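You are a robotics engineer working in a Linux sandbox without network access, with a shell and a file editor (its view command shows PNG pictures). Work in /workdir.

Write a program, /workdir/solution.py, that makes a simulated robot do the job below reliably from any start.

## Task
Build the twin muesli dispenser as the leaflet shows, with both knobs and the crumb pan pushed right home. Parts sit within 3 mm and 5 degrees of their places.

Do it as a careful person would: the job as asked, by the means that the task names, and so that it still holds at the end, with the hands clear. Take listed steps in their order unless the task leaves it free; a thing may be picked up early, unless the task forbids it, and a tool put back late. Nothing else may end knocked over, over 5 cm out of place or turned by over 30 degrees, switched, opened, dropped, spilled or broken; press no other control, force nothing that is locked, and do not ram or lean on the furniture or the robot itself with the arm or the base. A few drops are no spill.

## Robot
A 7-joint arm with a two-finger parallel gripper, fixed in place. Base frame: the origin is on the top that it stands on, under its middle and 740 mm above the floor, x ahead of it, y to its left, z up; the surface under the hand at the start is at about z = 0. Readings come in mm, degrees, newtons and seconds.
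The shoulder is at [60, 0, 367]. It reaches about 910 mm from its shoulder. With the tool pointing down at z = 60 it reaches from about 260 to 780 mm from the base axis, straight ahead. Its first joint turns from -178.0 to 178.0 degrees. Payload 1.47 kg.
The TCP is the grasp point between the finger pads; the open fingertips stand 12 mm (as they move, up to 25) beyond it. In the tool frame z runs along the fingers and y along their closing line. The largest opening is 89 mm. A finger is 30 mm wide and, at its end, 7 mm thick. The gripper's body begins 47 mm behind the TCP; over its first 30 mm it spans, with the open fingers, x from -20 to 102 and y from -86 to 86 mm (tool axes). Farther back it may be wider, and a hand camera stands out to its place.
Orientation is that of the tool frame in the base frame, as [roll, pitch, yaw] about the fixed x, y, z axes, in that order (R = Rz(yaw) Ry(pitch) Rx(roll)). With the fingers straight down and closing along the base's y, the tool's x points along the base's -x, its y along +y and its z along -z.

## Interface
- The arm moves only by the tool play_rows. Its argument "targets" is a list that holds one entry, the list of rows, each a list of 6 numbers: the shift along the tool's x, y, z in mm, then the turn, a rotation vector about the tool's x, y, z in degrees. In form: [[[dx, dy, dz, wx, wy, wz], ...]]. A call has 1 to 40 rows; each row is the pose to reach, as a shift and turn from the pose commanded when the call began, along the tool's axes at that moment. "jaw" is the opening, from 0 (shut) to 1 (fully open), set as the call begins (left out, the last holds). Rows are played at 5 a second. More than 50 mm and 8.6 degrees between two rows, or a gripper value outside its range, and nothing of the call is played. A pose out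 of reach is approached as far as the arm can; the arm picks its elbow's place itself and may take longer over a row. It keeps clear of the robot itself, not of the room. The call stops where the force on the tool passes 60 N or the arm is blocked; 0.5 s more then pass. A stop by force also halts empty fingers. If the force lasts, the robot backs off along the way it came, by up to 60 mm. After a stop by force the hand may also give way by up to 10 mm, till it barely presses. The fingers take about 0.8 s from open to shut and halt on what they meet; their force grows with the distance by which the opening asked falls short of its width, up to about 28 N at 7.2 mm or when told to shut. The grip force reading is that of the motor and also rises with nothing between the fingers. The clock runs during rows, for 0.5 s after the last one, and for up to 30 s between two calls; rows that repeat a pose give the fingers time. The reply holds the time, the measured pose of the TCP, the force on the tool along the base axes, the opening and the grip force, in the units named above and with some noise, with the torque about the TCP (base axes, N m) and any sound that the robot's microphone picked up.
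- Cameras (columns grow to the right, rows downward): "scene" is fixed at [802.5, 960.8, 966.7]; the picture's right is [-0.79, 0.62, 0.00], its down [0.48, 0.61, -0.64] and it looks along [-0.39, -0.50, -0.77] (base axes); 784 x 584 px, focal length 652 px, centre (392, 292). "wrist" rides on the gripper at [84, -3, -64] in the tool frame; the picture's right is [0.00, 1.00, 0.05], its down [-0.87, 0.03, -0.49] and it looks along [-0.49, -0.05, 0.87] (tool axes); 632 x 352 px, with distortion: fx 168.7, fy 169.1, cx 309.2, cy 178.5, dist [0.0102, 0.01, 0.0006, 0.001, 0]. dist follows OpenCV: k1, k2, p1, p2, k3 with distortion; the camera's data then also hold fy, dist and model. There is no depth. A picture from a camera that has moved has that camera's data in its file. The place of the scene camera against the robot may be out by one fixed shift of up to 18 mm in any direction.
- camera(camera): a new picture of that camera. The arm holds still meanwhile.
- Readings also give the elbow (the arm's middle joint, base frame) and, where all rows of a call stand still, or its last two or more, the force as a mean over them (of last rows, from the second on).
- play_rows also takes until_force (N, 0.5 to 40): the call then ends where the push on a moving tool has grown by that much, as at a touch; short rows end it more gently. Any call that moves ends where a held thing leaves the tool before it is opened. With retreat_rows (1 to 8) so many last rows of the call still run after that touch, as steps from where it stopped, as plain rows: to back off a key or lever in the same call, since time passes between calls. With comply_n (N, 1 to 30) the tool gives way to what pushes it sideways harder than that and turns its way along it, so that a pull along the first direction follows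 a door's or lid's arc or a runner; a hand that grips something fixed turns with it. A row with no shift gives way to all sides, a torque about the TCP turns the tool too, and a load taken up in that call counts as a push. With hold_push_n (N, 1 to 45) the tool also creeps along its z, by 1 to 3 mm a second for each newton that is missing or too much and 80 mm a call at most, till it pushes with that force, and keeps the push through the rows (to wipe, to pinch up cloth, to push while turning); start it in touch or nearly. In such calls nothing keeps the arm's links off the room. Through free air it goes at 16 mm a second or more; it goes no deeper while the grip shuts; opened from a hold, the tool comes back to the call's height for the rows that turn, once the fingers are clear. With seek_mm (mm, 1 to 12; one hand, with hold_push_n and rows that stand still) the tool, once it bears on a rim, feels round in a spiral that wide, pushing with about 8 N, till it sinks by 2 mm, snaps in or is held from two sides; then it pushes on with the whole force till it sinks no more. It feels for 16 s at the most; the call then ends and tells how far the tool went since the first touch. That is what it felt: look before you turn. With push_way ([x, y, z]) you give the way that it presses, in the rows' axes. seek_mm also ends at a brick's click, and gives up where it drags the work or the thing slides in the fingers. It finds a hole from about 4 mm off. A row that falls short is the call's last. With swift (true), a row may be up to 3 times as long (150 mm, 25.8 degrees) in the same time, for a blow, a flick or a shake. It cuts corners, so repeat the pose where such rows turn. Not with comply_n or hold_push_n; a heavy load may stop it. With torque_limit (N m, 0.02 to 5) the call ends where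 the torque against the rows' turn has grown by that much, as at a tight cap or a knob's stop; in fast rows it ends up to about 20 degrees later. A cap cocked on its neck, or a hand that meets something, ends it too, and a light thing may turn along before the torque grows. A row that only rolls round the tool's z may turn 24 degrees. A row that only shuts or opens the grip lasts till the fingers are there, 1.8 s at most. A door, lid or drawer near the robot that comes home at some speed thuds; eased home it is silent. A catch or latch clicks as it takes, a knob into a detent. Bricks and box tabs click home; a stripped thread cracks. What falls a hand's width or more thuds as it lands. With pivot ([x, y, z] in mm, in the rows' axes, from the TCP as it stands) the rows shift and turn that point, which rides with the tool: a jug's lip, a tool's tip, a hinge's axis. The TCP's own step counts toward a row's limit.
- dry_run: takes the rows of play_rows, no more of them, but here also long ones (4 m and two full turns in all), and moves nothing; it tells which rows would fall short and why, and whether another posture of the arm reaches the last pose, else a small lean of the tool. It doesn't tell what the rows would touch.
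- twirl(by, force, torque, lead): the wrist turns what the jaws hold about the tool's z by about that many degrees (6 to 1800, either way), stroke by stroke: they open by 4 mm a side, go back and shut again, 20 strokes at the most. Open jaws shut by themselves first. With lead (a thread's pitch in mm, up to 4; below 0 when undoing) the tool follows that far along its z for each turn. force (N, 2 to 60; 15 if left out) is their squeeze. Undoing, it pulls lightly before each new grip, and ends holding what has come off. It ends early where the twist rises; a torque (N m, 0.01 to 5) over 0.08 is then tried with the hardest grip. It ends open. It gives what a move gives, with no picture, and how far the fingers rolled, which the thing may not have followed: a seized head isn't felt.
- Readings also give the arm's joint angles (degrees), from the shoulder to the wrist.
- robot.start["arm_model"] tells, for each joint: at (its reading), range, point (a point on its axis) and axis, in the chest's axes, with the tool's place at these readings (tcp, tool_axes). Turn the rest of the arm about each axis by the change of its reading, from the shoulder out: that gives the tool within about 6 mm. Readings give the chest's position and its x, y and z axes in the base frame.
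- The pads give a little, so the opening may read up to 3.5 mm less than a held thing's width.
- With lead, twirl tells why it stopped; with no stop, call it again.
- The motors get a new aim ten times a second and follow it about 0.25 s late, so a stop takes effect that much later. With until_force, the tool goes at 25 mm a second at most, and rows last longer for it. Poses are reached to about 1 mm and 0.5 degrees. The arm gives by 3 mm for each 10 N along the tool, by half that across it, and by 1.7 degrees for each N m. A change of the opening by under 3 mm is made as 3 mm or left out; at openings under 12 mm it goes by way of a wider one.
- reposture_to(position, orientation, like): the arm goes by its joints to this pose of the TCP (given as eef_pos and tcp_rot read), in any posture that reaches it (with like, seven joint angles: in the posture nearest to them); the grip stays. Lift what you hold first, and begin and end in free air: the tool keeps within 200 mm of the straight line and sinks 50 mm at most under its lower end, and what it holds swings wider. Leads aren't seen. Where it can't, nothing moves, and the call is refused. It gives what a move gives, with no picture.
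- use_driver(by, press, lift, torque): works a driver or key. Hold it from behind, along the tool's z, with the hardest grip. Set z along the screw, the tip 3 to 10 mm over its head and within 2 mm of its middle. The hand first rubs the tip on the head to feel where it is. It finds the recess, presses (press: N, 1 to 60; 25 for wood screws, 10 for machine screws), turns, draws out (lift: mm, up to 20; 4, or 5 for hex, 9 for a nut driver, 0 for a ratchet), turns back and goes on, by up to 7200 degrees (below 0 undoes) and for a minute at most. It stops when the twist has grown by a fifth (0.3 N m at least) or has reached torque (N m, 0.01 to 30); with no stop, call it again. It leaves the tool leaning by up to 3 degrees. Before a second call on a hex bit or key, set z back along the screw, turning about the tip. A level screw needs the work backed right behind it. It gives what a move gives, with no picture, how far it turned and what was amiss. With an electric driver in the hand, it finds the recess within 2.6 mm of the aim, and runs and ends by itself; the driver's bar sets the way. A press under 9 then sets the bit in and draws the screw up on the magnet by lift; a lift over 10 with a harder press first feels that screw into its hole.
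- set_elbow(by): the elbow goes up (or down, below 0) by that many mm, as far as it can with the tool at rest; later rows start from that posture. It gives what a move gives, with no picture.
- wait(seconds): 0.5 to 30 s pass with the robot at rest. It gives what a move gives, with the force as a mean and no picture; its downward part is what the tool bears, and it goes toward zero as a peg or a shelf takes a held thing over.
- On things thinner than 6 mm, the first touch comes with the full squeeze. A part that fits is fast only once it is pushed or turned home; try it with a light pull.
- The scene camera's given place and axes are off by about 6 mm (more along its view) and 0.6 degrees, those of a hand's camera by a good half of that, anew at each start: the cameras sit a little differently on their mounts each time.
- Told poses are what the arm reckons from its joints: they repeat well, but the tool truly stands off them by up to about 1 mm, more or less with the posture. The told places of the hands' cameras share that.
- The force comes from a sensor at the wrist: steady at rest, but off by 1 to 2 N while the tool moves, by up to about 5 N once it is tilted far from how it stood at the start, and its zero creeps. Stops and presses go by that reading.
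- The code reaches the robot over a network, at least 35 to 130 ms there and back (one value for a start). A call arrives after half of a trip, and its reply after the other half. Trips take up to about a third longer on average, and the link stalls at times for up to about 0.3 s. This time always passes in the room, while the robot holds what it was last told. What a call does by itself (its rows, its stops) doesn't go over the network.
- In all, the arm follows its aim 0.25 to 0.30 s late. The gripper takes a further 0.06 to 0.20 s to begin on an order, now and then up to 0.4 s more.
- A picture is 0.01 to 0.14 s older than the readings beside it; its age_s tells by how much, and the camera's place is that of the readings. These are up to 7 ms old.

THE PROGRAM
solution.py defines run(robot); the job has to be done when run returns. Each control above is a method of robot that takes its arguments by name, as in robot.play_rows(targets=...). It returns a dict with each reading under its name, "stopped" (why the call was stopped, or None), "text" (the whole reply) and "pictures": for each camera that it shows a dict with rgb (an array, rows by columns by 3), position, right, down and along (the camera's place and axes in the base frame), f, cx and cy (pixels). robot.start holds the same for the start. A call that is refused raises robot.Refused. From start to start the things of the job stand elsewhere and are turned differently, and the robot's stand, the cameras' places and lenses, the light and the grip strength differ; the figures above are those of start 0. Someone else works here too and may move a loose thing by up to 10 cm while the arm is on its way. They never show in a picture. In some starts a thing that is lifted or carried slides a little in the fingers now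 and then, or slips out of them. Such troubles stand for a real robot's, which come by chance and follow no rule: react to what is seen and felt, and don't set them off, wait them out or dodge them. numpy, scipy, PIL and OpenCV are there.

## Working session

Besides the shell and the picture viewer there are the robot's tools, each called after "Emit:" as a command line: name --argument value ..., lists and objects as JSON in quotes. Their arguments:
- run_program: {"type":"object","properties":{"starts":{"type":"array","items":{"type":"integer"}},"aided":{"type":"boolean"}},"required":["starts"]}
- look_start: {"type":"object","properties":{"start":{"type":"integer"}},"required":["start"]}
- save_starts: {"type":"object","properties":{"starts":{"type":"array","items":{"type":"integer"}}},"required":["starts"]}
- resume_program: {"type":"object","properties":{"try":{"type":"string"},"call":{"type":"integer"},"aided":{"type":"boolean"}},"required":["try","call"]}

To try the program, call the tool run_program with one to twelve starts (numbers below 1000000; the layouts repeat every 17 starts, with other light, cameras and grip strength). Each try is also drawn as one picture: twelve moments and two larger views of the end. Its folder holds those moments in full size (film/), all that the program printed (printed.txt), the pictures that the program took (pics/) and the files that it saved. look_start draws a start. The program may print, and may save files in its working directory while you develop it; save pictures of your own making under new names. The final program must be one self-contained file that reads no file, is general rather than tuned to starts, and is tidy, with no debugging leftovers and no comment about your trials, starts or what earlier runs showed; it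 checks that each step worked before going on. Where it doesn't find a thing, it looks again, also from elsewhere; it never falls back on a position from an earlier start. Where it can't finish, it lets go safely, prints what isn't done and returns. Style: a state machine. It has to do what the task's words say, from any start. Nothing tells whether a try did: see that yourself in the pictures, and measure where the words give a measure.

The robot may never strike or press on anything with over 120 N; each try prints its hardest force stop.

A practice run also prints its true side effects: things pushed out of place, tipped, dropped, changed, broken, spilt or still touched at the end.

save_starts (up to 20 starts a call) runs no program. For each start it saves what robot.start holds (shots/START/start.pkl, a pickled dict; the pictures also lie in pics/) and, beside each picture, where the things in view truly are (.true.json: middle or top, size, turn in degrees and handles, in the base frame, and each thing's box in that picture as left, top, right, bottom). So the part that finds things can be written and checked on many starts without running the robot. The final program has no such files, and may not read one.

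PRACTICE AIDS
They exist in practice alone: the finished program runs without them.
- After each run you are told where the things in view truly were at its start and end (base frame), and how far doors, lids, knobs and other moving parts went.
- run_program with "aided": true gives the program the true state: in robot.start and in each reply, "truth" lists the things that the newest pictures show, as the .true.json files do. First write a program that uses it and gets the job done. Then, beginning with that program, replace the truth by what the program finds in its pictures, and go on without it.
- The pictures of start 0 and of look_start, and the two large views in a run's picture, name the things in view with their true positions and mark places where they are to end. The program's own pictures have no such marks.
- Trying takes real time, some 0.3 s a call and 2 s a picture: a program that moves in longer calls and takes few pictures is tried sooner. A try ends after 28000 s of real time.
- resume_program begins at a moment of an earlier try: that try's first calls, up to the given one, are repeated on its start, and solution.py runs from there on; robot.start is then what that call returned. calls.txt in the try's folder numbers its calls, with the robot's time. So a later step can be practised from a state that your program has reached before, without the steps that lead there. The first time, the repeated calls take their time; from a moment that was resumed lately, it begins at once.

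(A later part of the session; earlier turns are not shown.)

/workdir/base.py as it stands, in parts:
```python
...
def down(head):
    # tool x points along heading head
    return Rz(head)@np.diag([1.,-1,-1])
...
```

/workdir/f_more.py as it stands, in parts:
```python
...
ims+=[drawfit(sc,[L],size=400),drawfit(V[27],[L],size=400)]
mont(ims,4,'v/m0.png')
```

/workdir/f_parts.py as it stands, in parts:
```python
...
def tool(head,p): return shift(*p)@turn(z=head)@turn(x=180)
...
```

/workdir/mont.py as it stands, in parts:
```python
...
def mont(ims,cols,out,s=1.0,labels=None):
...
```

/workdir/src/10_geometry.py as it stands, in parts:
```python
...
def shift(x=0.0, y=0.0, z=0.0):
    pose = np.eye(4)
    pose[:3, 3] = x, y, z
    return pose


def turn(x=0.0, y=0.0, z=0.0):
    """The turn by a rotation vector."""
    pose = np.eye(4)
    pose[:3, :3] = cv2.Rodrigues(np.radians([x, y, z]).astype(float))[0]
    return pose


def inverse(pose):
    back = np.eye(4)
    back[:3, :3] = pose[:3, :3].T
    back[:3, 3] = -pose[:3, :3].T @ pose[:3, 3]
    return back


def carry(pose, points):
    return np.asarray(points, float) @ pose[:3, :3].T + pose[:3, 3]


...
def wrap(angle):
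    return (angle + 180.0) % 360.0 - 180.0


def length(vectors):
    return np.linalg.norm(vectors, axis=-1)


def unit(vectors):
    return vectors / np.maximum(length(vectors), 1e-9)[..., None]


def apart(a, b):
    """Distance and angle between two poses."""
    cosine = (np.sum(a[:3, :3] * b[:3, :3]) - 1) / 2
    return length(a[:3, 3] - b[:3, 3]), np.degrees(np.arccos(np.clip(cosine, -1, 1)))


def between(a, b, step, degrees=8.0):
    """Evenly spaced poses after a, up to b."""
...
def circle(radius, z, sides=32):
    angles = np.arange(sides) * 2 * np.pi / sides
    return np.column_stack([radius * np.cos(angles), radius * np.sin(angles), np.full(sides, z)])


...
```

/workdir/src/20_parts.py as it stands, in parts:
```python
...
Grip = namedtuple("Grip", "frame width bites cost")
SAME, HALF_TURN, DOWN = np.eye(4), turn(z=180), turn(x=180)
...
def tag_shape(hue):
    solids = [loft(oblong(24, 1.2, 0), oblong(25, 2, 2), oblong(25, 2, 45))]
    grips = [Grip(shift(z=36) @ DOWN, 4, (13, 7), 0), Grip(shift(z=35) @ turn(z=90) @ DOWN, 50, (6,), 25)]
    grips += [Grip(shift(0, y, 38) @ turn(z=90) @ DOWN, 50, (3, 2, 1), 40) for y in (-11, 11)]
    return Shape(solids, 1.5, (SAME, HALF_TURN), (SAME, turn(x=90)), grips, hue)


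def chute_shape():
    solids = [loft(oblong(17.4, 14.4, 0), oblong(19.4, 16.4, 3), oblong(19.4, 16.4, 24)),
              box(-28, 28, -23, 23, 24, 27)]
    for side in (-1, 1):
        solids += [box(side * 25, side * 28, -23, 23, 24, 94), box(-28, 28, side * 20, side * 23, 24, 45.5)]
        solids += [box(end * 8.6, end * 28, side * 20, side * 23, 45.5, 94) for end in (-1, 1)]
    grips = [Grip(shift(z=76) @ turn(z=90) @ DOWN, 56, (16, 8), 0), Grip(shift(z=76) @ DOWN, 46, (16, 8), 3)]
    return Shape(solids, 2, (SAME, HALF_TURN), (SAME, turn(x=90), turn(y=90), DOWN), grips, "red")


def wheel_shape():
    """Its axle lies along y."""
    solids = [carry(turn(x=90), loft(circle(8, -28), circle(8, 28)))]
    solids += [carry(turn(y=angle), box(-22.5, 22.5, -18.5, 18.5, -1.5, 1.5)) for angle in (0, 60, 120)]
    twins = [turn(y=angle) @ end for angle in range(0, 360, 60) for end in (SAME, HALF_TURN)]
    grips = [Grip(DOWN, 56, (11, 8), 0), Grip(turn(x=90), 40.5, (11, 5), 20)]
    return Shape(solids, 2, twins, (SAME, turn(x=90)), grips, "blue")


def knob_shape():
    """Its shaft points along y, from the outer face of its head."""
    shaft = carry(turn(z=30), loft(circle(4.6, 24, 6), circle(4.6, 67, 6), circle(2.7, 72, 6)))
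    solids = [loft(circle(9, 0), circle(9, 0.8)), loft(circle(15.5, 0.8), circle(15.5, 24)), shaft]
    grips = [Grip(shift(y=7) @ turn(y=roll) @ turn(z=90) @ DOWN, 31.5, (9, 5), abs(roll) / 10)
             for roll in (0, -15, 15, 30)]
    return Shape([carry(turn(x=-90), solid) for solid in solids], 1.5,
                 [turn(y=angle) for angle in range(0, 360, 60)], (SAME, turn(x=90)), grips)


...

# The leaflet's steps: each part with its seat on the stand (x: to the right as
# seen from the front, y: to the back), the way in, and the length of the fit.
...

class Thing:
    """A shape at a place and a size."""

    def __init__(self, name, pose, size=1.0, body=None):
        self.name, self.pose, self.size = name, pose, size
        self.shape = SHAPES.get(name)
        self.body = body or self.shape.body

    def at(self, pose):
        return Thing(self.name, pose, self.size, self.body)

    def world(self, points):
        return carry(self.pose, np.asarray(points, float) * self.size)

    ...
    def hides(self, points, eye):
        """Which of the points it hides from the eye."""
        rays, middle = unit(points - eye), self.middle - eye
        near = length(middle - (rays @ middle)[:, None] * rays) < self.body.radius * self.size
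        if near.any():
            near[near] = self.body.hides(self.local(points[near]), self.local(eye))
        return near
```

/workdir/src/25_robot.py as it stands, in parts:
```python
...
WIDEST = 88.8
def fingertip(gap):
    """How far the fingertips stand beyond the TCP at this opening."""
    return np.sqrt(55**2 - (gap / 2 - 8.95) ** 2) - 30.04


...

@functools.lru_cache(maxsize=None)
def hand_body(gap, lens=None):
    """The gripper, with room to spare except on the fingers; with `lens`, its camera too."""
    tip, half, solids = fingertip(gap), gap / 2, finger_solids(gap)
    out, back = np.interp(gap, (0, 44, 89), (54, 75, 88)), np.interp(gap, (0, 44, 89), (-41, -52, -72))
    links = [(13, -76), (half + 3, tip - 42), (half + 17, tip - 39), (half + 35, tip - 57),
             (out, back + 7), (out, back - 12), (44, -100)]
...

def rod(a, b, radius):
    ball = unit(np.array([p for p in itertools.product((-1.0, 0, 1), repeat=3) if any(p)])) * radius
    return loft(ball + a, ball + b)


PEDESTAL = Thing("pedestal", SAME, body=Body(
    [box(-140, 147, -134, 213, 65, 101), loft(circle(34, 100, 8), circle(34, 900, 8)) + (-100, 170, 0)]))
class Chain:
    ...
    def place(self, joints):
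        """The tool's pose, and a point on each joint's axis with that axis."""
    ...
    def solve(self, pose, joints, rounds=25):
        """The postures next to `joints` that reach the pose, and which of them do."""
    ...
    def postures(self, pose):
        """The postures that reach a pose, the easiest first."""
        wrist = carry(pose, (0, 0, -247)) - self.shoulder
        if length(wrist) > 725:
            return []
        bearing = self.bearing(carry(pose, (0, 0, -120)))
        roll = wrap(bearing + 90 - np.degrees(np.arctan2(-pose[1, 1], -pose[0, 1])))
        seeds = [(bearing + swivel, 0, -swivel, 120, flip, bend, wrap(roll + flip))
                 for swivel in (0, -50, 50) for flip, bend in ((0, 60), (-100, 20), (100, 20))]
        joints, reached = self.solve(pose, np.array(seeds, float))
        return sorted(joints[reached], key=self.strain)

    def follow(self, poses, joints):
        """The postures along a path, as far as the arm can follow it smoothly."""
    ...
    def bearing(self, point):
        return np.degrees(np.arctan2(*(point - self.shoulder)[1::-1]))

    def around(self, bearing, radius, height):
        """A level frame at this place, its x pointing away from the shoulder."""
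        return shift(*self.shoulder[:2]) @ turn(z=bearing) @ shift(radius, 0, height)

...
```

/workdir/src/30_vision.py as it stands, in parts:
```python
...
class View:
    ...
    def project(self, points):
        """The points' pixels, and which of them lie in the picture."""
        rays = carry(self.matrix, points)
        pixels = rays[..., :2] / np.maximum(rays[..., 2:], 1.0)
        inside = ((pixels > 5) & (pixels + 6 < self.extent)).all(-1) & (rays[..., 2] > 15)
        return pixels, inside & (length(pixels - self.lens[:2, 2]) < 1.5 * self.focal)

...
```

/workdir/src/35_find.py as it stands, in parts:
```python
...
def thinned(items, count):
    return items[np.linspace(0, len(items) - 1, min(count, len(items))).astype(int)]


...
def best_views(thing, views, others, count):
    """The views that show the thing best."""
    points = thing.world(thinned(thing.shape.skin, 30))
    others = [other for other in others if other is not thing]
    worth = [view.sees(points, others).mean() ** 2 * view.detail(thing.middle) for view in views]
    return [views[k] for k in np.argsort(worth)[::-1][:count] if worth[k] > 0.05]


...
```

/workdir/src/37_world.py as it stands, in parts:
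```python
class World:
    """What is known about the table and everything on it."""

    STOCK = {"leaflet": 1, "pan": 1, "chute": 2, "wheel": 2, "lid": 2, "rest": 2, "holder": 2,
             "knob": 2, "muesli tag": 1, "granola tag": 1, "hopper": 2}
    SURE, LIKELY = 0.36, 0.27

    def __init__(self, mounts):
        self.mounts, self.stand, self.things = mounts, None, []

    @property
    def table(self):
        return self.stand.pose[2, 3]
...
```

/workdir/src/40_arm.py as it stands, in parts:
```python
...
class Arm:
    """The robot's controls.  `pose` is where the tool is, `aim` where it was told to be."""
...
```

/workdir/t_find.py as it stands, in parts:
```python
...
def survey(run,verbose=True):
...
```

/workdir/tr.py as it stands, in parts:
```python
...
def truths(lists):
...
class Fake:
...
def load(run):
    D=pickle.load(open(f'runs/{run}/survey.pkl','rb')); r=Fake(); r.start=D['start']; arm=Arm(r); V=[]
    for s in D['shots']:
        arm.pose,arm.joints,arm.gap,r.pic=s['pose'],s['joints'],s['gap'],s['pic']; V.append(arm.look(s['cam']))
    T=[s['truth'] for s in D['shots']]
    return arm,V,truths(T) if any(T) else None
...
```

```bash
cd /workdir && export OMP_NUM_THREADS=1 OPENBLAS_NUM_THREADS=1; python3 t_find.py 0 1 2 3 4 5 > a.txt 2>&1 & python3 t_find.py 6 7 8 9 10 11 > b.txt 2>&1; wait; cat a.txt b.txt | sed 's/.*| pan/pan/'
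cat >> tr.py <<'EOF'
def loadw(run):
    arm,V,T=load(run); L,m=pickle.load(open(f'runs/{run}/world.pkl','rb')); arm.mounts.update(m)
    w=World(arm.mounts); w.things=[Thing(*x) for x in L]; w.stand=w.things[0]; return arm,V,T,w
def patch(v,t,size=150,pad=1.25):
    p=v.project(t.middle)[0]; r=max(length(v.project(t.world(t.body.corners))[0]-p).max()*pad,8); k=size/2/r
    return cv2.warpAffine(v.rgb[:,:,::-1],np.array([[k,0,size/2-k*p[0]],[0,k,size/2-k*p[1]]]),(size,size),flags=cv2.INTER_CUBIC)
EOF
cat > t.py <<'EOF'
from tr import *
ims=[]
for i in (1,3,4,5,7,8,9):
    arm,V,T,w=loadw(f'011_start{i}')
    for n in ('muesli tag','granola tag','hopper'):
        t=[x for x in T if x.name==n][-1]; B=best_views(t,V,T,4); ims+=[patch(v,t,110) for v in (B+B)[:4]]
mont(ims,12,'v/m0.png')
EOF
python3 t.py
```

```text
pan 36(4,1) / 28 | sc 0.59 | leaf 43(16,0) / 28 | lid 63 54 / 35 | rest 41 36 / 22 | hold 67 58 / 9 | knob 49 44 / 41 | mues 33(6,5) / 5 | gran 62 / 0 | hopp 40 36 / 20 | t 36
pan 39 /  | sc 0.51 | leaf 33(33,0) / 32 | lid 80 68 / 38 | rest 41 39 / 26 | hold 61 /  | knob 51 46(5,0) / 35 | mues 52 / 5 | gran 14(15,5) / 5 | hopp 33 28(6,0) / 26 | t 38
pan 44 /  | sc 0.64 | leaf 37(12,0) / 36 | lid 80 72 /  | rest 41 33(22,0) / 11 | hold 49 /  | knob 45(5,0) 43 / 37 | mues 54 / 9 | gran 47(6,2) / 4 | hopp 40 32(5,1) / 22 | t 36
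pan 46 / 32 | sc 0.57 | leaf 44(19,1) / 44 | lid 76 69 /  | rest 43 26(220,25) / 23 | hold 76 20(8,180) / 19 | knob 40(8,1) 32(7,3) / 24 | mues 13(16,0) / 9 | gran 31(10,2) / 18 | hopp 34 29(7,0) / 24 | t 37
pan 45 / 29 | sc 0.61 | leaf 46(22,0) / 33 | lid 78 69 / 34 | rest 41 30(1,179) / 28 | hold 65 58 /  | knob 51 47 / 46 | mues 18(5,3) / 0 | gran 30(7,17) / 19 | hopp 35 27 / 27 | t 39
pan 45(4,0) /  | sc 0.5 | leaf 45(22,0) / 32 | lid 69(6,1) 64(4,0) /  | rest 48 27(3,180) / 21 | hold 67 34(323,180) / 25 | knob 38(458,146) 36(131,80) / 35 | mues  /  | gran 32(15,2) / 15 | hopp 34 30(9,0) / 19 | t 40
pan 33 /  | sc 0.58 | leaf 37(41,0) / 27 | lid 71 65 / 19 | rest 37 35 / 32 | hold 68 53 /  | knob 58(4,0) 52 / 30 | mues 32(6,0) / 2 | gran 30(6,0) / 9 | hopp 36 34 / 20 | t 39
pan 49(4,180) /  | sc 0.5 | leaf 42(22,1) / 25 | lid 85(4,0) 59 / 24 | rest 41 34 / 25 | hold 64 26 /  | knob 55 51 / 42 | mues 13(6,0) / 5 | gran 28 / 12 | hopp 39(421,117) 34(7,0) / 33 | t 40
pan 37(2,180) / 26 | sc 0.54 | leaf 37(44,0) / 36 | lid 85 73 / 32 | rest 42 29 / 27 | hold 67 62 / 0 | knob 46(643,117) 41(489,124) / 37 | mues 0(32,90) /  | gran 37(7,1) / 13 | hopp 35 31(1,180) / 31 | t 36
pan 39 /  | sc 0.58 | leaf 28(26,0) / 25 | lid 71 62 / 42 | rest 36 31(1,4) / 22 | hold 66 41 /  | knob 59 54 / 40 | mues 2(11,29) / 0 | gran 61(5,0) / 11 | hopp 36 29 / 14 | t 35
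pan 42 /  | sc 0.53 | leaf 43(17,0) / 40 | lid 73 73 /  | rest 46 45 / 19 | hold 64 25 /  | knob 52 49(368,153) / 49 | mues 39(14,1) / 1 | gran 47(7,0) / 8 | hopp 32 32(5,1) / 18 | t 38
pan 41 /  | sc 0.63 | leaf 40(5,0) / 38 | lid 80 72 / 34 | rest 41 40 / 27 | hold 65 20(9,180) /  | knob 54(4,0) 48 / 45 | mues 50(4,0) / 2 | gran 51 / 20 | hopp 33(7,0) 33 / 22 | t 37
```

View /workdir/v/m0.png

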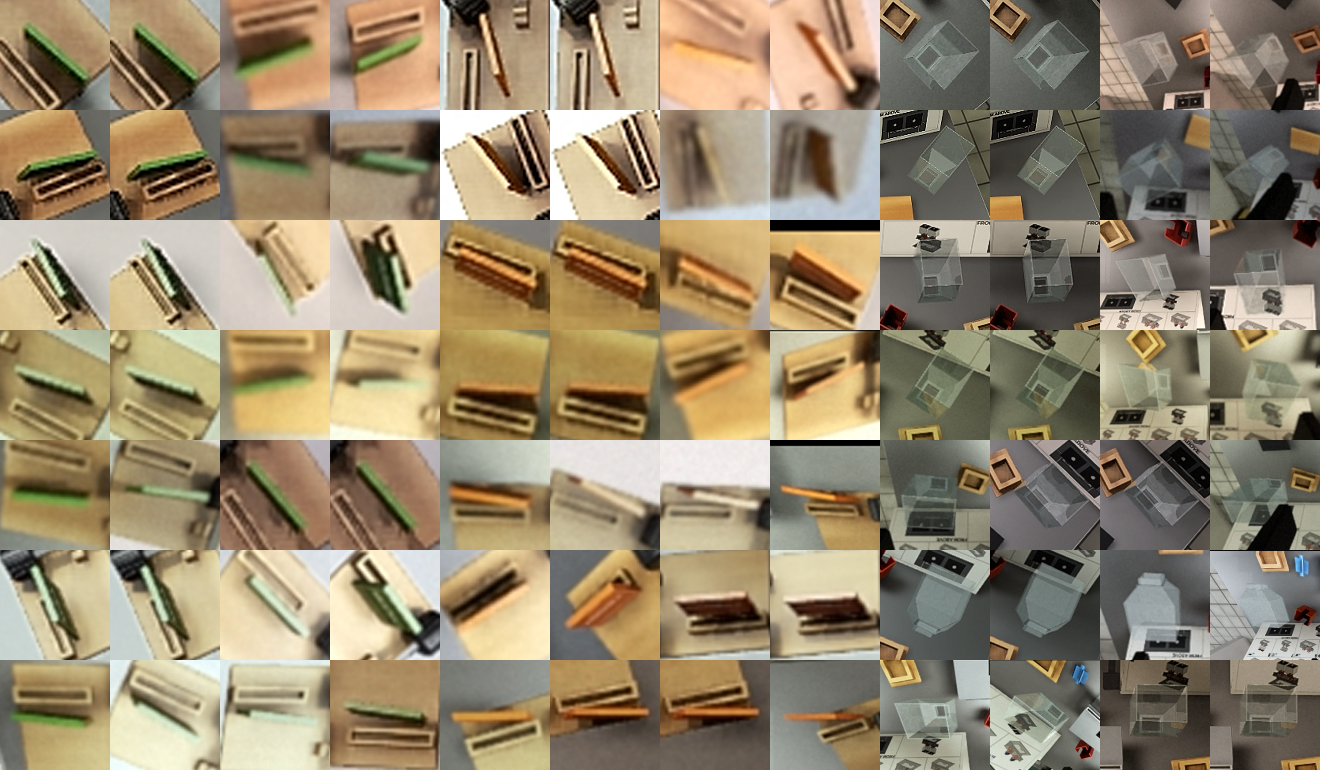

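```bash
cd /workdir && cat > src/50_plan.py <<'EOF'
# --------------------------------------------------------------------------
# Planning grasps and paths
# --------------------------------------------------------------------------

UP = np.array([0.0, 0.0, 1.0])
OVER_ALL = 180  # above this height, the hand passes over any loose thing
STAND_OFF = 55  # from here the hand takes its last look at a part

# How the hand comes to a part and leaves it.  `back` leads the empty hand away;
# `empty` and `loaded` are the (pose, joints) at the free ends of both paths.
Visit = namedtuple("Visit", "cost contact opening back empty loaded")
Plan = namedtuple("Plan", "cost part goal grasp width pick put")


def lean(pose):
    """The tool's angle from straight down."""
    return np.degrees(np.arccos(np.clip(-pose[2, 2], -1, 1)))


def hand_room(body, poses, points):
    """The least distance, up to 10 mm, between the points and the hand at these poses."""
    room = 10.0
    for pose in poses:
        local = carry(inverse(pose), points)
        local = local[((local > body.corners.min(0) - room) & (local < body.corners.max(0) + room)).all(1)]
        near = sum(((local > solid.min(0) - room) & (local < solid.max(0) + room)).all(1)
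                   for solid in body.solids)
        room = body.distance(local[near > 0]).min(initial=room)
        if room < 0:
            break
    return room


def to_segment(points, a, b):
    share = np.clip(np.sum((points - a) * (b - a), -1) / length(b - a) ** 2, 0, 1)
    return length(points - a - share[..., None] * (b - a))


class Planner:
    """Plans among a fixed set of obstacles."""

    PEDESTAL_SKIN = PEDESTAL.body.skin(10)

    def __init__(self, arm, things, table):
        self.chain, self.lens, self.things, self.table = arm.chain, arm.lens, things, table
        self.points = np.vstack([self.PEDESTAL_SKIN] + [thing.world(thing.shape.skin) for thing in things])
        self.tree = cKDTree(self.points, balanced_tree=False)

    def hand_room(self, poses, gap):
        body = hand_body(round(gap), self.lens)
        lowest = min(carry(pose, body.corners)[:, 2].min() for pose in poses)
        near = self.points[length(self.points - poses[0][:3, 3]) < 380]
        return min(lowest - self.table + 1.5, hand_room(body, poses, near))

    def room(self, points, limit):
        """The least distance, up to the limit, from the points to any obstacle."""
        points = points.reshape(-1, 3)
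        return min(limit, self.tree.query(points, distance_upper_bound=limit)[0].min(),
                   points[:, 2].min() - self.table)

    def arm_room(self, joints, riders):
        """The room around the limbs in these postures, and between them and what rides on the tool."""
        limbs, shoulder = self.chain.limbs(joints), self.chain.shoulder
        rooms = [self.room(np.linspace(a, b, 7), radius + 40) - radius for a, b, radius in limbs]
        riders = self.riding(joints, thinned(riders, 200))
        rooms.append(to_segment(riders, shoulder * (1, 1, 0), shoulder).min() - 55)
        rooms.append(to_segment(riders, shoulder, limbs[0][1][:, None]).min() - 45)
        return min(rooms)

    def riding(self, joints, points):
        tools = self.chain.place(joints)[0]
        return points @ tools[:, :3, :3].swapaxes(1, 2) + tools[:, None, :3, 3]

    def route(self, start, end, gap, load):
        """Postures that lead safely from one to the other; `load` are points that ride on the tool."""
        riders = np.vstack([hand_skin(round(gap), self.lens), load])

        def room(joints):
            points = self.riding(joints, riders)
            return min(self.room(points, 40), self.arm_room(joints, riders),
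                       30 + points[..., 2].min() - lowest)

        lowest = min(self.table + OVER_ALL, self.riding(np.array([start, end]), riders)[..., 2].min() - 10)
        best, enough = (4, None), min(28, 0.85 * room(np.array([start, end])))
        for stops in self.detours(start, end):
            stops = [start, *stops, end]
            least = min(room(np.linspace(a, b, int(np.abs(b - a) @ (4, 4, 2, 3, 1, 2, 1) / 11) + 2))
                        for a, b in zip(stops, stops[1:]))
            if least > best[0]:
                best = least, stops[1:]
                if least >= enough:
                    break
        return best[1]

    def detours(self, start, end):
        """Ever higher stops between two postures."""
        yield []
        for height in (260, 340, 420, 500, 580):
            stops = []
            for joints in (start, end):
                pose = self.chain.place(joints)[0]
                radius = np.clip(length((pose[:3, 3] - self.chain.shoulder)[:2]), 320, 600)
                pose[:3, 3] = self.chain.around(self.chain.bearing(pose[:3, 3]), radius,
                                                max(height, pose[2, 3]))[:3, 3]
                raised, reached = self.chain.solve(pose, joints)
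                if reached:
                    stops.append(raised)
                    yield [raised]
            yield stops
        for arch in ((-5, 0, 115, 0, 70), (-5, 0, 95, 0, 90), (5, 0, 65, 0, 110)):
            stops = [np.array([joints[0], *arch, joints[6]]) for joints in (start, end)]
            yield from ([stops[0]], [stops[1]], stops)

    def posture(self, contact, paths, gap):
        """The best posture at `contact` that can follow all the paths: its cost, and where each ends."""
        best, riders = (np.inf, None), hand_skin(round(gap), self.lens)
        for joints in self.chain.postures(contact):
            cost, ends, passed = self.chain.strain(joints), [], [joints]
            for path, least in paths:
                postures = self.chain.follow(path, joints) if cost < best[0] else []
                if len(postures) < least:
                    break
                cost += 3 * (len(path) - len(postures))
                ends.append((path[len(postures) - 1], postures[-1]))
                passed += postures
            else:
                room = self.arm_room(np.array(passed), riders)
                cost += 0.06 * max(0, 30 - room) ** 2
                if room > 5 and cost < best[0]:
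                    best = cost, ends
        return best

    @staticmethod
    def way_out(contact, back, rise):
        """Poses that lead back from a contact and then up, and how many of them are a must."""
        path = between(contact, shift(*back) @ contact, 14)
        return path + between(path[-1], shift(z=rise) @ path[-1], 28), len(path) + 1

    def visit(self, part, grasp, width, feed):
        """How to take or leave the part where it is.  With it, the hand comes in along `feed`."""
        contact = part.pose @ grasp
        if not self.chain.postures(contact):
            return None
        loaded = self.way_out(contact, -feed, max(45, OVER_ALL + self.table - part.foot + feed[2]))
        room = self.hand_room([contact] + loaded[0], width)
        if room < 1.5:
            return None
        options, skin = [], part.world(part.shape.skin)
        for (spare, cost), back in itertools.product(((20, 0), (13, 3), (7, 10)), (-contact[:3, 2], UP)):
            opening, back = width + spare, back * STAND_OFF
            empty = self.way_out(contact, back, max(30, OVER_ALL + 20 + self.table - contact[2, 3] - back[2]))
            poses = [contact] + empty[0]
            if hand_room(hand_body(round(opening), self.lens), poses[:5], skin) > 2.5:
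                least = min(room, self.hand_room(poses, opening))
                if least > 1.5:
                    options.append((cost + max(0, 7 - least) ** 2, opening, back, empty))
                if least >= min(room, 7):
                    break
        for cost, opening, back, empty in sorted(options, key=lambda option: option[0]):
            strain, ends = self.posture(contact, (empty, loaded), opening)
            if ends:
                return Visit(cost + strain, contact, opening, back, *ends)
        return None

    @staticmethod
    def grasps(part):
        """Each way to grip the part as it lies, as (cost, tool pose in the part's frame, width)."""
        found = {}
        for grip, twin, angle, flip in itertools.product(
                part.shape.grips, part.shape.twins, range(-180, 180, 15), (SAME, HALF_TURN)):
            frame, width = part.at(twin).frame(grip.frame) @ turn(y=angle) @ flip, grip.width * part.size
            if lean(part.pose @ frame) < 65:
                for rank, bite in enumerate(grip.bites):
                    grasp = frame @ shift(z=bite * part.size - fingertip(width))
                    found[tuple(grasp.round(2).flat)] = grip.cost + 8 * rank, grasp, width
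        return found.values()

    def transfer(self, part, goals, feed, shunned=()):
        """The best plan that takes the part to one of the goals, avoiding the shunned tool poses."""
        def unease(pose):
            if lean(pose) > 80:
                return np.inf
            repeats = sum(max(apart(pose, other)) < 5 for other in shunned)
            return (lean(pose) / 11) ** 2 + 15 * max(0, -pose[2, 0]) + 40 * repeats

        def visit(pose, grasp, width, way):
            key = tuple((pose @ grasp).round(2).flat)
            if key not in visits:
                visits[key] = self.visit(part.at(pose), grasp, width, way)
            return visits[key]

        options, visits, best = [], {}, None
        for cost, grasp, width in self.grasps(part):
            cost += unease(part.pose @ grasp)
            for goal in goals:
                blind = 30 * max(0, (goal @ grasp)[:2, 0] @ unit(feed)[:2])
                options.append((cost + unease(goal @ grasp) + blind, goal, grasp, width))
        for cost, goal, grasp, width in sorted(options, key=lambda option: option[0]):
            if cost + 3 >= (best.cost if best else np.inf):
                break
            pick = visit(part.pose, grasp, width, -30 * UP)
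            if pick and (not best or cost + pick.cost < best.cost):
                put = visit(goal, grasp, width, feed)
                if put and (not best or cost + pick.cost + put.cost < best.cost):
                    best = Plan(cost + pick.cost + put.cost, part, goal, grasp, width, pick, put)
        return best

    def lookouts(self, point, count, joints):
        """(Pose, joints) for close looks at a point from different sides."""
        options, chosen = [], []
        for side, distance, roll in itertools.product(range(0, 360, 30), (170, 250), (0, 90, -90, 180)):
            sight = shift(*point) @ turn(z=side) @ turn(y=33) @ shift(z=distance) @ DOWN
            pose = sight @ turn(z=roll) @ turn(y=18) @ shift(*np.negative(self.lens))
            if (self.room(carry(pose, hand_skin(round(WIDEST), self.lens)), 40) > 35
                    and not any(thing.hides(point[None] + 25 * UP, sight[:3, 3]) for thing in self.things)):
                cost, ends = self.posture(pose, [([pose], 1)], WIDEST)
                if ends:
                    options.append((cost + distance / 4, side, ends[0]))
        while options and len(chosen) < count:
            _, side, end = min(options, key=lambda option: (
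                option[0] + np.abs(option[2][1] - joints).max() / 15
                + sum(max(0, 100 - abs(wrap(option[1] - other))) for other, _ in chosen)))
            chosen.append((side, end))
            joints = end[1]
        return [end for _, end in chosen]
EOF
python3 - <<'EOF'
s=open('/workdir/src/25_robot.py').read()
s=s.replace('''def rod(a, b''','''@functools.lru_cache(maxsize=None)
def hand_skin(gap, lens):
    return hand_body(gap, lens).skin(18)


def rod(a, b''')
open('/workdir/src/25_robot.py','w').write(s)
s=open('/workdir/src/20_parts.py').read()
s=s.replace('''    grips = [Grip(shift(z=36) @ DOWN, 4, (13, 7), 0), Grip(shift(z=35) @ turn(z=90) @ DOWN, 50, (6,), 25)]
''','''    grips = [Grip(shift(x, 0, 38) @ DOWN, 4, (15, 8, 3), abs(x)) for x in (0, -12, 12, -24, 24)]
    grips += [Grip(shift(z=35) @ turn(z=90) @ DOWN, 50, (10,), 30)]
''')
a=s.index("# The leaflet's steps"); b=s.index("class Thing")
s=s[:a]+'''# The leaflet's steps.  Each part has its `seat` on the stand (x: to the right as
# seen from the front, y: to the back) and goes `into` another, along `feed`.
# The hand lets go of it `short` of the seat where it has no room to go on.
Step = namedtuple("Step", "label part seat into feed short", defaults=[0])
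SIDES = (("left", -68), ("right", 68))
STEPS = [
    Step("crumb pan", "pan", shift(0, 5, 8.5), "stand", (0, 30, 0), 47),
    Step("muesli tag", "muesli tag", shift(-128.2, -25, 125), "stand", (0, 0, -20)),
    Step("granola tag", "granola tag", shift(128.2, -25, 125), "stand", (0, 0, -20)),
    *[Step(f"{side} chute", "chute", shift(x, 9, 101), "stand", (0, 0, -32)) for side, x in SIDES],
    *[Step(f"{side} wheel", "wheel", shift(x, 9, 154.5), f"{side} chute", (0, 0, -70)) for side, x in SIDES],
    *[Step(f"{side} knob", "knob", shift(x, -43, 154.5), f"{side} wheel", (0, 56, 0)) for side, x in SIDES],
    *[Step(f"{side} hopper", "hopper", shift(x, 9, 181), f"{side} chute", (0, 0, -24)) for side, x in SIDES],
    *[Step(f"{side} lid", "lid", shift(x, 9, 322), f"{side} hopper", (0, 0, -18)) for side, x in SIDES],
]


'''+s[b:]
open('/workdir/src/20_parts.py','w').write(s)
EOF
cat > t_plan.py <<'EOF'
from tr import *
def world_of(i):
    if i<12: arm,V,T=load(f'011_start{i}')
    else:
        r=Fake(); r.start=pickle.load(open(f'shots/{i}/start.pkl','rb')); arm=Arm(r)
        T=truths([json.load(open(f))['things'] for f in glob.glob(f'shots/{i}/pics/*.true.json')])
    st=[t for t in T if t.name=='stand'][0]
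    if not any(t.name=='leaflet' for t in T): T.append(Thing('leaflet',st.pose@shift(378,289),1))
    return arm,T,st
for i in map(int,sys.argv[1:]):
    arm,T,st=world_of(i); table=st.pose[2,3]; loose=list(T); q=arm.joints; t0=time.time(); print(i,end=': ')
    for step in STEPS:
        feed=st.pose[:3,:3]@step.feed; seat=shift(*-unit(feed)*step.short)@st.frame(step.seat); P=[]
        for p in [t for t in loose if t.name==step.part]:
            pl=Planner(arm,[t for t in T if t is not p],table); r=pl.transfer(p,[seat@w for w in p.shape.twins],feed)
            P.append((r.cost if r else 999,r,p,pl))
        c,r,p,pl=min(P,key=lambda x:x[0]); loose.remove(p)
        if r:
            a=Planner(arm,T,table).route(q,r.pick.empty[1],r.pick.opening,np.zeros((0,3)))
            b=pl.route(r.pick.loaded[1],r.put.loaded[1],r.width,p.at(inverse(r.grasp)).world(thinned(p.shape.skin,300))); q=r.put.empty[1]
            print(f"{step.part[:4]} {c:.0f}"+(f"({lean(r.pick.contact):.0f},{lean(r.put.contact):.0f};{r.pick.cost:.0f},{r.put.cost:.0f})" if c>20 else ''),f"[{len(a) if a else 'X'}{len(b) if b else 'X'}]",end=' ')
        else: print(step.part,'NONE',end=' ')
        p.pose=st.frame(step.seat)
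    print('t',round(time.time()-t0),flush=True)
EOF
export OMP_NUM_THREADS=1 OPENBLAS_NUM_THREADS=1; python3 t_plan.py 0 1 2 3 4 5 6 7 8 > a.txt 2>&1 & python3 t_plan.py 9 10 11 12 13 14 15 16 > b.txt 2>&1; wait; cat a.txt b.txt
```

```text
0: pan NONE mues 2 [11] gran 2 [11] chut 2 [11] chut 39(30,30;7,2) [22] whee 9 [11] whee 13 [22] knob 40(15,15;4,16) [11] knob 40(0,0;11,29) [11] hopp 11 [11] hopp 24(30,30;1,3) [11] lid 1 [22] lid NONE t 18
1: pan NONE mues 1 [11] gran 1 [11] chut 2 [11] chut 2 [11] whee 5 [11] whee 6 [21] knob 37(0,0;4,34) [11] knob 44(15,15;11,20) [11] hopp 23(30,30;2,3) [11] hopp 26(15,15;21,1) [13] lid 2 [22] lid NONE t 19
2: pan NONE mues 2 [11] gran 1 [11] chut 6 [11] chute NONE whee 4 [11] whee 4 [11] knob 41(15,15;2,19) [11] knob 38(15,15;4,20) [11] hopp 3 [11] hopp 10 [23] lid 2 [22] lid 21(15,15;16,1) [11] t 18
3: pan NONE mues 8 [11] gran 1 [11] chut 9 [11] chute NONE whee 16 [11] wheel NONE knob 40(15,15;4,17) [11] knob 40(15,15;7,20) [11] hopp 2 [11] hopp 2 [11] lid 1 [23] lid 7 [11] t 17
4: pan NONE mues 4 [11] gran 0 [11] chut 2 [11] chut 25(0,0;24,1) [11] whee 3 [11] wheel NONE knob 50(15,15;10,21) [11] knob NONE hopp 1 [11] hopp 58(60,30;7,3) [12] lid 1 [22] lid NONE t 19
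5: pan NONE mues 9 [11] gran 2 [11] chut 19 [13] chut 23(15,15;13,3) [13] whee 19 [22] whee 25(15,15;3,19) [11] knob 40(15,15;3,17) [11] knob 38(15,15;5,20) [11] hopp 6 [13] hopp 1 [11] lid 5 [21] lid 10 [21] t 22
6: pan NONE mues 8 [11] gran 1 [11] chut 7 [11] chute NONE whee 23(0,0;0,22) [11] whee 22(0,0;6,8) [21] knob 30(0,0;5,25) [11] knob 35(15,15;6,16) [11] hopp 7 [11] hopp 14 [23] lid 10 [22] lid 26(15,15;12,2) [11] t 21
7: pan NONE mues 7 [11] gran 1 [11] chut 9 [11] chut 26(15,15;17,2) [12] whee 12 [11] whee 24(0,0;21,3) [21] knob 42(15,15;4,19) [11] knob 42(15,15;8,21) [11] hopp 1 [11] hopp 6 [23] lid 1 [12] lid 2 [11] t 18
8: pan NONE mues 1 [11] gran 1 [11] chut 2 [11] chut 4 [11] whee 4 [11] whee 57(15,15;37,16) [22] knob 42(15,15;4,18) [11] knob 37(15,15;4,20) [11] hopp 3 [12] hopper NONE lid 10 [12] lid NONE t 16
9: pan NONE mues 3 [11] gran 2 [11] chut 3 [11] chut 24(15,15;18,2) [12] whee 6 [11] whee 62(30,30;13,18) [22] knob 47(15,15;9,19) [21] knob 40(15,15;6,21) [11] hopp 2 [11] hopp 11 [23] lid 1 [12] lid 56(45,45;8,7) [11] t 20
10: pan NONE mues 15 [11] gran 3 [11] chut 21(15,15;6,11) [12] chut 27(0,0;19,5) [33] whee 44(15,15;6,27) [11] whee 38(15,15;3,15) [22] knob 39(15,15;7,13) [11] knob 45(15,15;8,23) [11] hopp 5 [11] hopp 4 [23] lid 4 [22] lid 4 [22] t 36
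11: pan NONE mues 10 [11] gran 2 [11] chut 10 [11] chute NONE whee 15 [11] whee 34(0,0;29,5) [21] knob 45(15,15;8,18) [11] knob 38(15,15;5,20) [11] hopp 1 [11] hopp 7 [23] lid 1 [12] lid 5 [11] t 17
12: pan NONE mues 3 [11] gran 1 [11] chut 8 [11] chute NONE whee 3 [11] whee 3 [11] knob 36(15,15;2,21) [11] knob 37(15,15;3,21) [11] hopp 0 [11] hopp 21(15,15;16,1) [13] lid 7 [12] lid 32(30,30;6,3) [12] t 29
Traceback (most recent call last):
  File "/workdir/t_plan.py", line 11, in <module>
    arm,T,st=world_of(i); table=st.pose[2,3]; loose=list(T); q=arm.joints; t0=time.time(); print(i,end=': ')
             ~~~~~~~~^^^
  File "/workdir/t_plan.py", line 6, in world_of
    T=truths([json.load(open(f))['things'] for f in glob.glob(f'shots/{i}/pics/*.true.json')])
  File "/workdir/tr.py", line 16, in truths
    size=[t for t in T.values() if 'stand' in t['name']][0]['size'][0]/320
         ~~~~~~~~~~~~~~~~~~~~~~~~~~~~~~~~~~~~~~~~~~~~~~~^^^
IndexError: list index out of range
```

```bash
cd /workdir && python3 - <<'EOF'
s=open('t_plan.py').read()
s=s.replace("glob.glob(f'shots/{i}/pics/*.true.json')])","glob.glob(f'shots/{i}/pics/*.true.json')]+[[t for t in json.load(open(f'shots/{i}/pics/000_wrist.true.json'))['things']]])")
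s=s.replace("for i in map(int,sys.argv[1:]):",'''def why(pl,p,goal=None):
    R=[]
    for c,g,w in pl.grasps(p):
        con=(p.pose if goal is None else goal)@g; Q=pl.chain.postures(con)
        if not Q: continue
        body=hand_body(round(w+7),pl.lens)
        h=min([(round(hand_room(body,[con],t.world(t.shape.skin)),1),t.name) for t in pl.things if length(t.middle-con[:3,3])<450]+[(round(hand_room(body,[con],pl.PEDESTAL_SKIN),1),'ped'),(round(carry(con,body.corners)[:,2].min()-pl.table+1.5,1),'table')])
        a=max(pl.arm_room(q[None],hand_skin(round(w),pl.lens)) for q in Q)
        f=max(len(pl.chain.follow(between(con,shift(z=100)@con,14),q)) for q in Q)
        R.append((min(h[0],a/3),f'lean {lean(con):.0f} hand {h[0]} {h[1]} arm {a:.0f} up {f}'))
    print('\\n    r',round(length((p.middle-pl.chain.shoulder)[:2])),len(R),[r[1] for r in sorted(R,reverse=True)[:3]],end='\\n   ')
for i in map(int,sys.argv[1:]):''').replace("else: print(step.part,'NONE',end=' ')","else: print(step.part,'NONE',end=' '); why(pl,p,seat if step.part=='pan' else None)")
s=s.replace('''            print(f"{step.part[:4]} {c:.0f}"''','''            if c>45 or not a or not b: print(f"{step.part[:4]} {c:.0f}"''')
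open('t_plan.py','w').write(s)
EOF
export OMP_NUM_THREADS=1 OPENBLAS_NUM_THREADS=1; python3 t_plan.py 0 1 2 3 4  > a.txt 2>&1 & python3 t_plan.py 6 8 11 12 > b.txt 2>&1; wait; cat a.txt b.txt
```

```text
0: pan NONE 
    r 532 36 ['lean 45 hand 5.3 stand arm 40 up 8', 'lean 45 hand 5.3 stand arm 40 up 8', 'lean 45 hand 5.3 stand arm 40 up 8']
   lid NONE 
    r 796 82 ['lean 60 hand 10.0 chute arm 3 up 8', 'lean 60 hand 10.0 chute arm -3 up 8', 'lean 60 hand 10.0 chute arm -9 up 8']
   t 21
1: pan NONE 
    r 530 36 ['lean 45 hand 5.0 stand arm 40 up 8', 'lean 45 hand 5.0 stand arm 40 up 8', 'lean 45 hand 4.3 stand arm 40 up 8']
   lid NONE 
    r 832 38 ['lean 60 hand 10.0 chute arm -21 up 8', 'lean 60 hand 10.0 chute arm -23 up 8', 'lean 60 hand -8.8 granola tag arm -29 up 8']
   t 22
2: pan NONE 
    r 479 36 ['lean 60 hand 4.6 stand arm 40 up 8', 'lean 60 hand 4.5 stand arm 40 up 8', 'lean 45 hand 4.5 stand arm 40 up 8']
   chute NONE 
    r 210 53 ['lean 15 hand 10.0 chute arm 40 up 2', 'lean 15 hand 3.4 hopper arm 40 up 3', 'lean 30 hand -2.1 stand arm 40 up 8']
   t 20
3: pan NONE 
    r 423 36 ['lean 45 hand 5.0 stand arm 40 up 8', 'lean 45 hand 5.0 stand arm 40 up 8', 'lean 45 hand 4.4 stand arm 40 up 8']
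   chute NONE 
    r 145 39 ['lean 30 hand 10.0 chute arm 37 up 1', 'lean 30 hand 10.0 chute arm 34 up 1', 'lean 30 hand 0.8 stand arm 35 up 8']
   wheel NONE 
    r 267 108 ['lean 41 hand -2.1 table arm 40 up 8', 'lean 41 hand -2.1 table arm 40 up 8', 'lean 41 hand -2.1 table arm 40 up 8']
   t 22
4: pan NONE 
    r 542 32 ['lean 60 hand 4.4 stand arm 40 up 8', 'lean 45 hand 4.1 stand arm 40 up 8', 'lean 45 hand 3.3 stand arm 40 up 8']
   wheel NONE 
    r 234 108 ['lean 30 hand 2.2 table arm 40 up 6', 'lean 33 hand -0.5 table arm 40 up 8', 'lean 30 hand -2.7 table arm 40 up 7']
   knob 50(15,15;10,21) [11] knob NONE 
    r 348 276 ['lean 15 hand 5.7 rest arm 40 up 8', 'lean 15 hand 5.7 rest arm 40 up 8', 'lean 30 hand 5.0 rest arm 40 up 8']
   hopp 58(60,30;7,3) [12] lid NONE 
    r 818 56 ['lean 60 hand 10.0 chute arm 33 up 8', 'lean 60 hand 10.0 chute arm 27 up 8', 'lean 60 hand 10.0 chute arm 10 up 8']
   t 32
6: pan NONE 
    r 458 36 ['lean 45 hand 5.9 stand arm 40 up 8', 'lean 45 hand 5.9 stand arm 40 up 8', 'lean 45 hand 5.9 stand arm 39 up 8']
   chute NONE 
    r 150 34 ['lean 30 hand -12.8 hopper arm 26 up 8', 'lean 30 hand -14.1 hopper arm 24 up 1', 'lean 60 hand -12.5 ped arm -43 up 3']
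   t 25
8: pan NONE 
    r 539 36 ['lean 45 hand 4.8 stand arm 40 up 8', 'lean 45 hand 4.7 stand arm 40 up 8', 'lean 45 hand 3.7 stand arm 40 up 8']
   whee 57(15,15;37,16) [22] hopper NONE 
    r 761 44 ['lean 30 hand 10.0 chute arm 40 up 8', 'lean 30 hand 10.0 chute arm 39 up 8', 'lean 30 hand 10.0 chute arm 37 up 8']
   lid NONE 
    r 833 40 ['lean 60 hand 10.0 chute arm -17 up 8', 'lean 60 hand 10.0 chute arm -18 up 8', 'lean 45 hand 10.0 chute arm -20 up 8']
   t 19
11: pan NONE 
    r 444 34 ['lean 45 hand 4.8 stand arm 40 up 8', 'lean 45 hand 4.8 stand arm 40 up 8', 'lean 45 hand 3.9 stand arm 40 up 8']
   chute NONE 
    r 145 36 ['lean 30 hand -1.7 ped arm 16 up 0', 'lean 30 hand -6.5 ped arm 15 up 0', 'lean 30 hand -6.6 stand arm 40 up 8']
   knob 45(15,15;8,18) [11] t 19
12: pan NONE 
    r 486 36 ['lean 60 hand 4.5 stand arm 40 up 8', 'lean 60 hand 4.5 stand arm 40 up 8', 'lean 45 hand 4.5 stand arm 40 up 8']
   chute NONE 
    r 145 34 ['lean 15 hand 1.9 ped arm 9 up 0', 'lean 30 hand -0.8 ped arm 39 up 8', 'lean 15 hand -3.8 ped arm 10 up 2']
   t 32
```

```bash
cd /workdir && cat >> tr.py <<'EOF'
def topview(things,centre,half=260,size=420,extra=()):
    im=np.full((size,size,3),255,np.uint8); k=size/2/half
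    P=lambda p:np.rint(np.stack([(p[:,1]-centre[1])*k+size/2,(p[:,0]-centre[0])*k+size/2],1)).astype(np.int32)
    col=dict(chute=(0,0,220),wheel=(220,80,0),hopper=(180,180,0),rest=(0,150,200),holder=(0,150,200),hand=(0,160,0))
    for t in [PEDESTAL,*things,*extra]:
        for s in t.body.solids: cv2.polylines(im,[cv2.convexHull(P(t.world(s)))],True,col.get(t.name,(60,60,60)),1,cv2.LINE_AA)
    cv2.circle(im,tuple(map(int,P(np.array([[60.,0]]))[0])),int(50*k),(0,0,0),2); return im
def world_of(i):
    g=sorted(glob.glob(f'runs/*_start{i}/survey.pkl'))
    if g: arm,V,T=load(g[0].split('/')[1])
    else:
        r=Fake(); r.start=pickle.load(open(f'shots/{i}/start.pkl','rb')); arm=Arm(r)
        T=truths([json.load(open(f))['things'] for f in glob.glob(f'shots/{i}/pics/*.true.json')])
    st=[t for t in T if t.name=='stand'][0]
    if not any(t.name=='leaflet' for t in T): T.append(Thing('leaflet',st.pose@shift(378,289),1))
    return arm,T,st
EOF
python3 - <<'EOF'
s=open('t_plan.py').read(); a=s.index('def world_of'); b=s.index('def why'); open('t_plan.py','w').write(s[:a]+s[b:])
from tr import *
I=(2,3,6,11,12,4,8,1)
mont([topview(world_of(i)[1],(220,30) if i not in(8,1) else (400,350),260 if i not in (8,1) else 520,380) for i in I],4,'v/m0.png',1,I)
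EOF
```

```text
(no output)
```

View /workdir/v/m0.png

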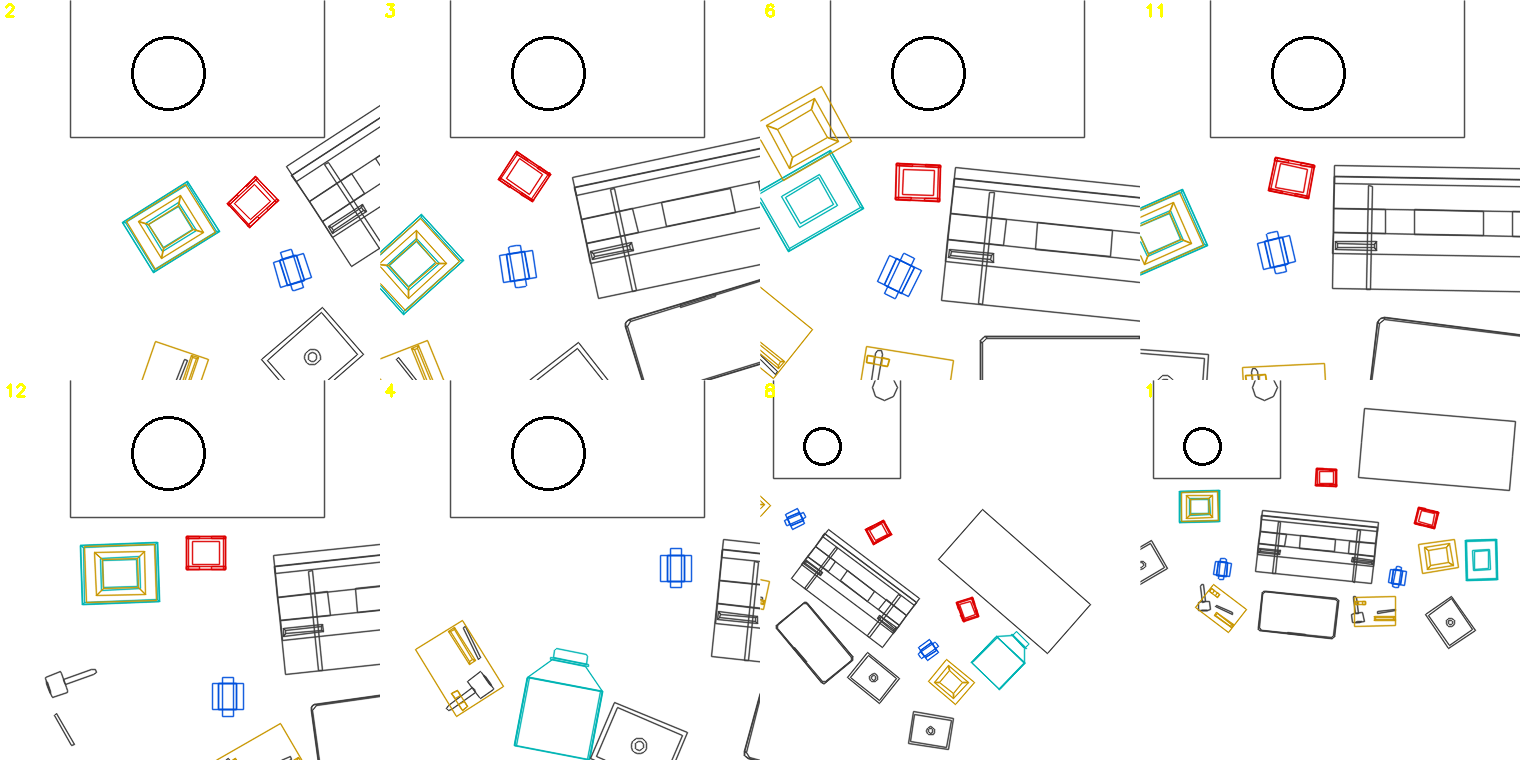

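```bash
cd /workdir && python3 - <<'EOF'
s=open('src/20_parts.py').read()
s=s.replace('''46, (16, 8), 3)]
''','''46, (16, 8), 3)]
    grips += [Grip(shift(26.5, 0, 86) @ turn(z=90) @ DOWN, 3, (10, 4), 20),
              Grip(shift(0, 21.5, 86) @ DOWN, 3, (10, 4), 20)]
''').replace("(16, 8)","(16, 6, -4)")
s=s.replace('''Grip(turn(x=90), 40.5, (11, 5), 20)]''','''Grip(turn(x=90), 40.5, (11, 5), 20),
             Grip(turn(y=30) @ shift(z=18) @ turn(z=90) @ DOWN, 3, (6, 3), 25)]''')
s=s.replace('''    grips = [Grip(shift(y=7) @ turn(y=roll) @ turn(z=90) @ DOWN, 31.5, (9, 5), abs(roll) / 10)
             for roll in (0, -15, 15, 30)]''','''    grips = [Grip(shift(y=y) @ turn(y=roll) @ turn(z=90) @ DOWN, 31.5, (9, 5), cost + abs(roll) / 10)
             for roll in (0, -15, 15, 30) for y, cost in ((3, 0), (12, 10))]''')
open('src/20_parts.py','w').write(s)
s=open('src/25_robot.py').read()
s=s.replace('''        seeds = [(bearing + swivel, 0, -swivel, 120, flip, bend, wrap(roll + flip))
                 for swivel in (0, -50, 50) for flip, bend in ((0, 60), (-100, 20), (100, 20))]''','''        seeds = [(bearing + swivel, 25, -swivel, 135, flip, bend, wrap(roll - flip)) for swivel in (0, -50, 50)
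                 for flip, bend in ((0, 40), (-90, 10), (90, 10), (-160, -15), (160, -15))]''')
open('src/25_robot.py','w').write(s)
s=open('tr.py').read()
s=s.replace("    st=[t for t in T if t.name=='stand'][0]\n    if not any","    st=[t for t in T if t.name=='stand'][0]\n    for t in T:\n        if i%17==8 and t.name=='hopper' and t.pose[2,2]<.5: t.pose=shift(*t.middle)@HALF_TURN@shift(*-t.middle)@t.pose\n    if not any")
open('tr.py','w').write(s)
from tr import *
arm,T,st=world_of(0); c=arm.chain
for r in (145,200,260): print(np.array(c.postures(c.around(0,r,90)@turn(z=20)@DOWN)).round())
step=STEPS[0]; p=[t for t in T if t.name=='pan'][0]; pl=Planner(arm,[t for t in T if t is not p],st.pose[2,3])
feed=st.pose[:3,:3]@step.feed; seat=shift(*-unit(feed)*step.short)@st.frame(step.seat)
for cst,g,w in pl.grasps(p):
    if lean(p.pose@g)<1:
        con=seat@g; print(cst,pl.visit(p,g,w,-30*UP) is not None,[round(pl.hand_room([x],w),1) for x in [con]+pl.way_out(con,-feed,170)[0]],[round(pl.hand_room([x],w+7),1) for x in [con]+pl.way_out(con,UP*55,100)[0]])
EOF
```

```text
[[  43.    5.  -52.  165. -160.  -12.  131.]]
[[  31.   13.  -40.  155. -151.  -17.  123.]
 [ -31.   13.   40.  155.  151.  -17. -163.]
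 [  11.   11.  -15.  153. -170.  -16.  147.]]
[[  -0.   -1.   -0.  171.    0.   10.  -20.]
 [  37.   -1.  -38.  171.   -4.   10.  -17.]
 [ -37.   -1.   38.  171.    4.   10.  -23.]
 [  39.   -1.  -40.  171.   -4.   10.  -17.]
 [ -39.   -1.   40.  171.    4.   10.  -23.]
 [  24.   20.  -32.  143. -152.  -22.  127.]
 [  57.   -2.  -59.  171.   -8.   10.  -15.]
 [ -57.   -2.   59.  171.    8.   10.  -25.]
 [ -96.   11.   83.  168.  -46.   15.   12.]
 [  96.   11.  -83.  168.   46.   15.  -52.]
 [  11.   18.  -14.  141. -168.  -21.  145.]
 [ -24.   20.   32.  143.  151.  -22. -167.]
 [   8.   18.  -11.  141. -170.  -21.  148.]]
0 True [np.float64(5.7), np.float64(10.0), np.float64(10.0), np.float64(10.0), np.float64(10.0), np.float64(10.0), np.float64(10.0), np.float64(10.0), np.float64(10.0), np.float64(10.0), np.float64(10.0)] [np.float64(2.6), np.float64(0.1), np.float64(0.1), np.float64(0.5), np.float64(10.0), np.float64(10.0), np.float64(10.0), np.float64(10.0), np.float64(10.0)]
8 True [np.float64(4.2), np.float64(10.0), np.float64(10.0), np.float64(10.0), np.float64(10.0), np.float64(10.0), np.float64(10.0), np.float64(10.0), np.float64(10.0), np.float64(10.0), np.float64(10.0)] [np.float64(0.6), np.float64(0.1), np.float64(0.1), np.float64(5.7), np.float64(10.0), np.float64(10.0), np.float64(10.0), np.float64(10.0), np.float64(10.0)]
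0 True [np.float64(5.7), np.float64(10.0), np.float64(10.0), np.float64(10.0), np.float64(10.0), np.float64(10.0), np.float64(10.0), np.float64(10.0), np.float64(10.0), np.float64(10.0), np.float64(10.0)] [np.float64(2.6), np.float64(0.1), np.float64(0.1), np.float64(0.5), np.float64(10.0), np.float64(10.0), np.float64(10.0), np.float64(10.0), np.float64(10.0)]
8 True [np.float64(4.2), np.float64(10.0), np.float64(10.0), np.float64(10.0), np.float64(10.0), np.float64(10.0), np.float64(10.0), np.float64(10.0), np.float64(10.0), np.float64(10.0), np.float64(10.0)] [np.float64(0.6), np.float64(0.1), np.float64(0.1), np.float64(5.7), np.float64(10.0), np.float64(10.0), np.float64(10.0), np.float64(10.0), np.float64(10.0)]
```

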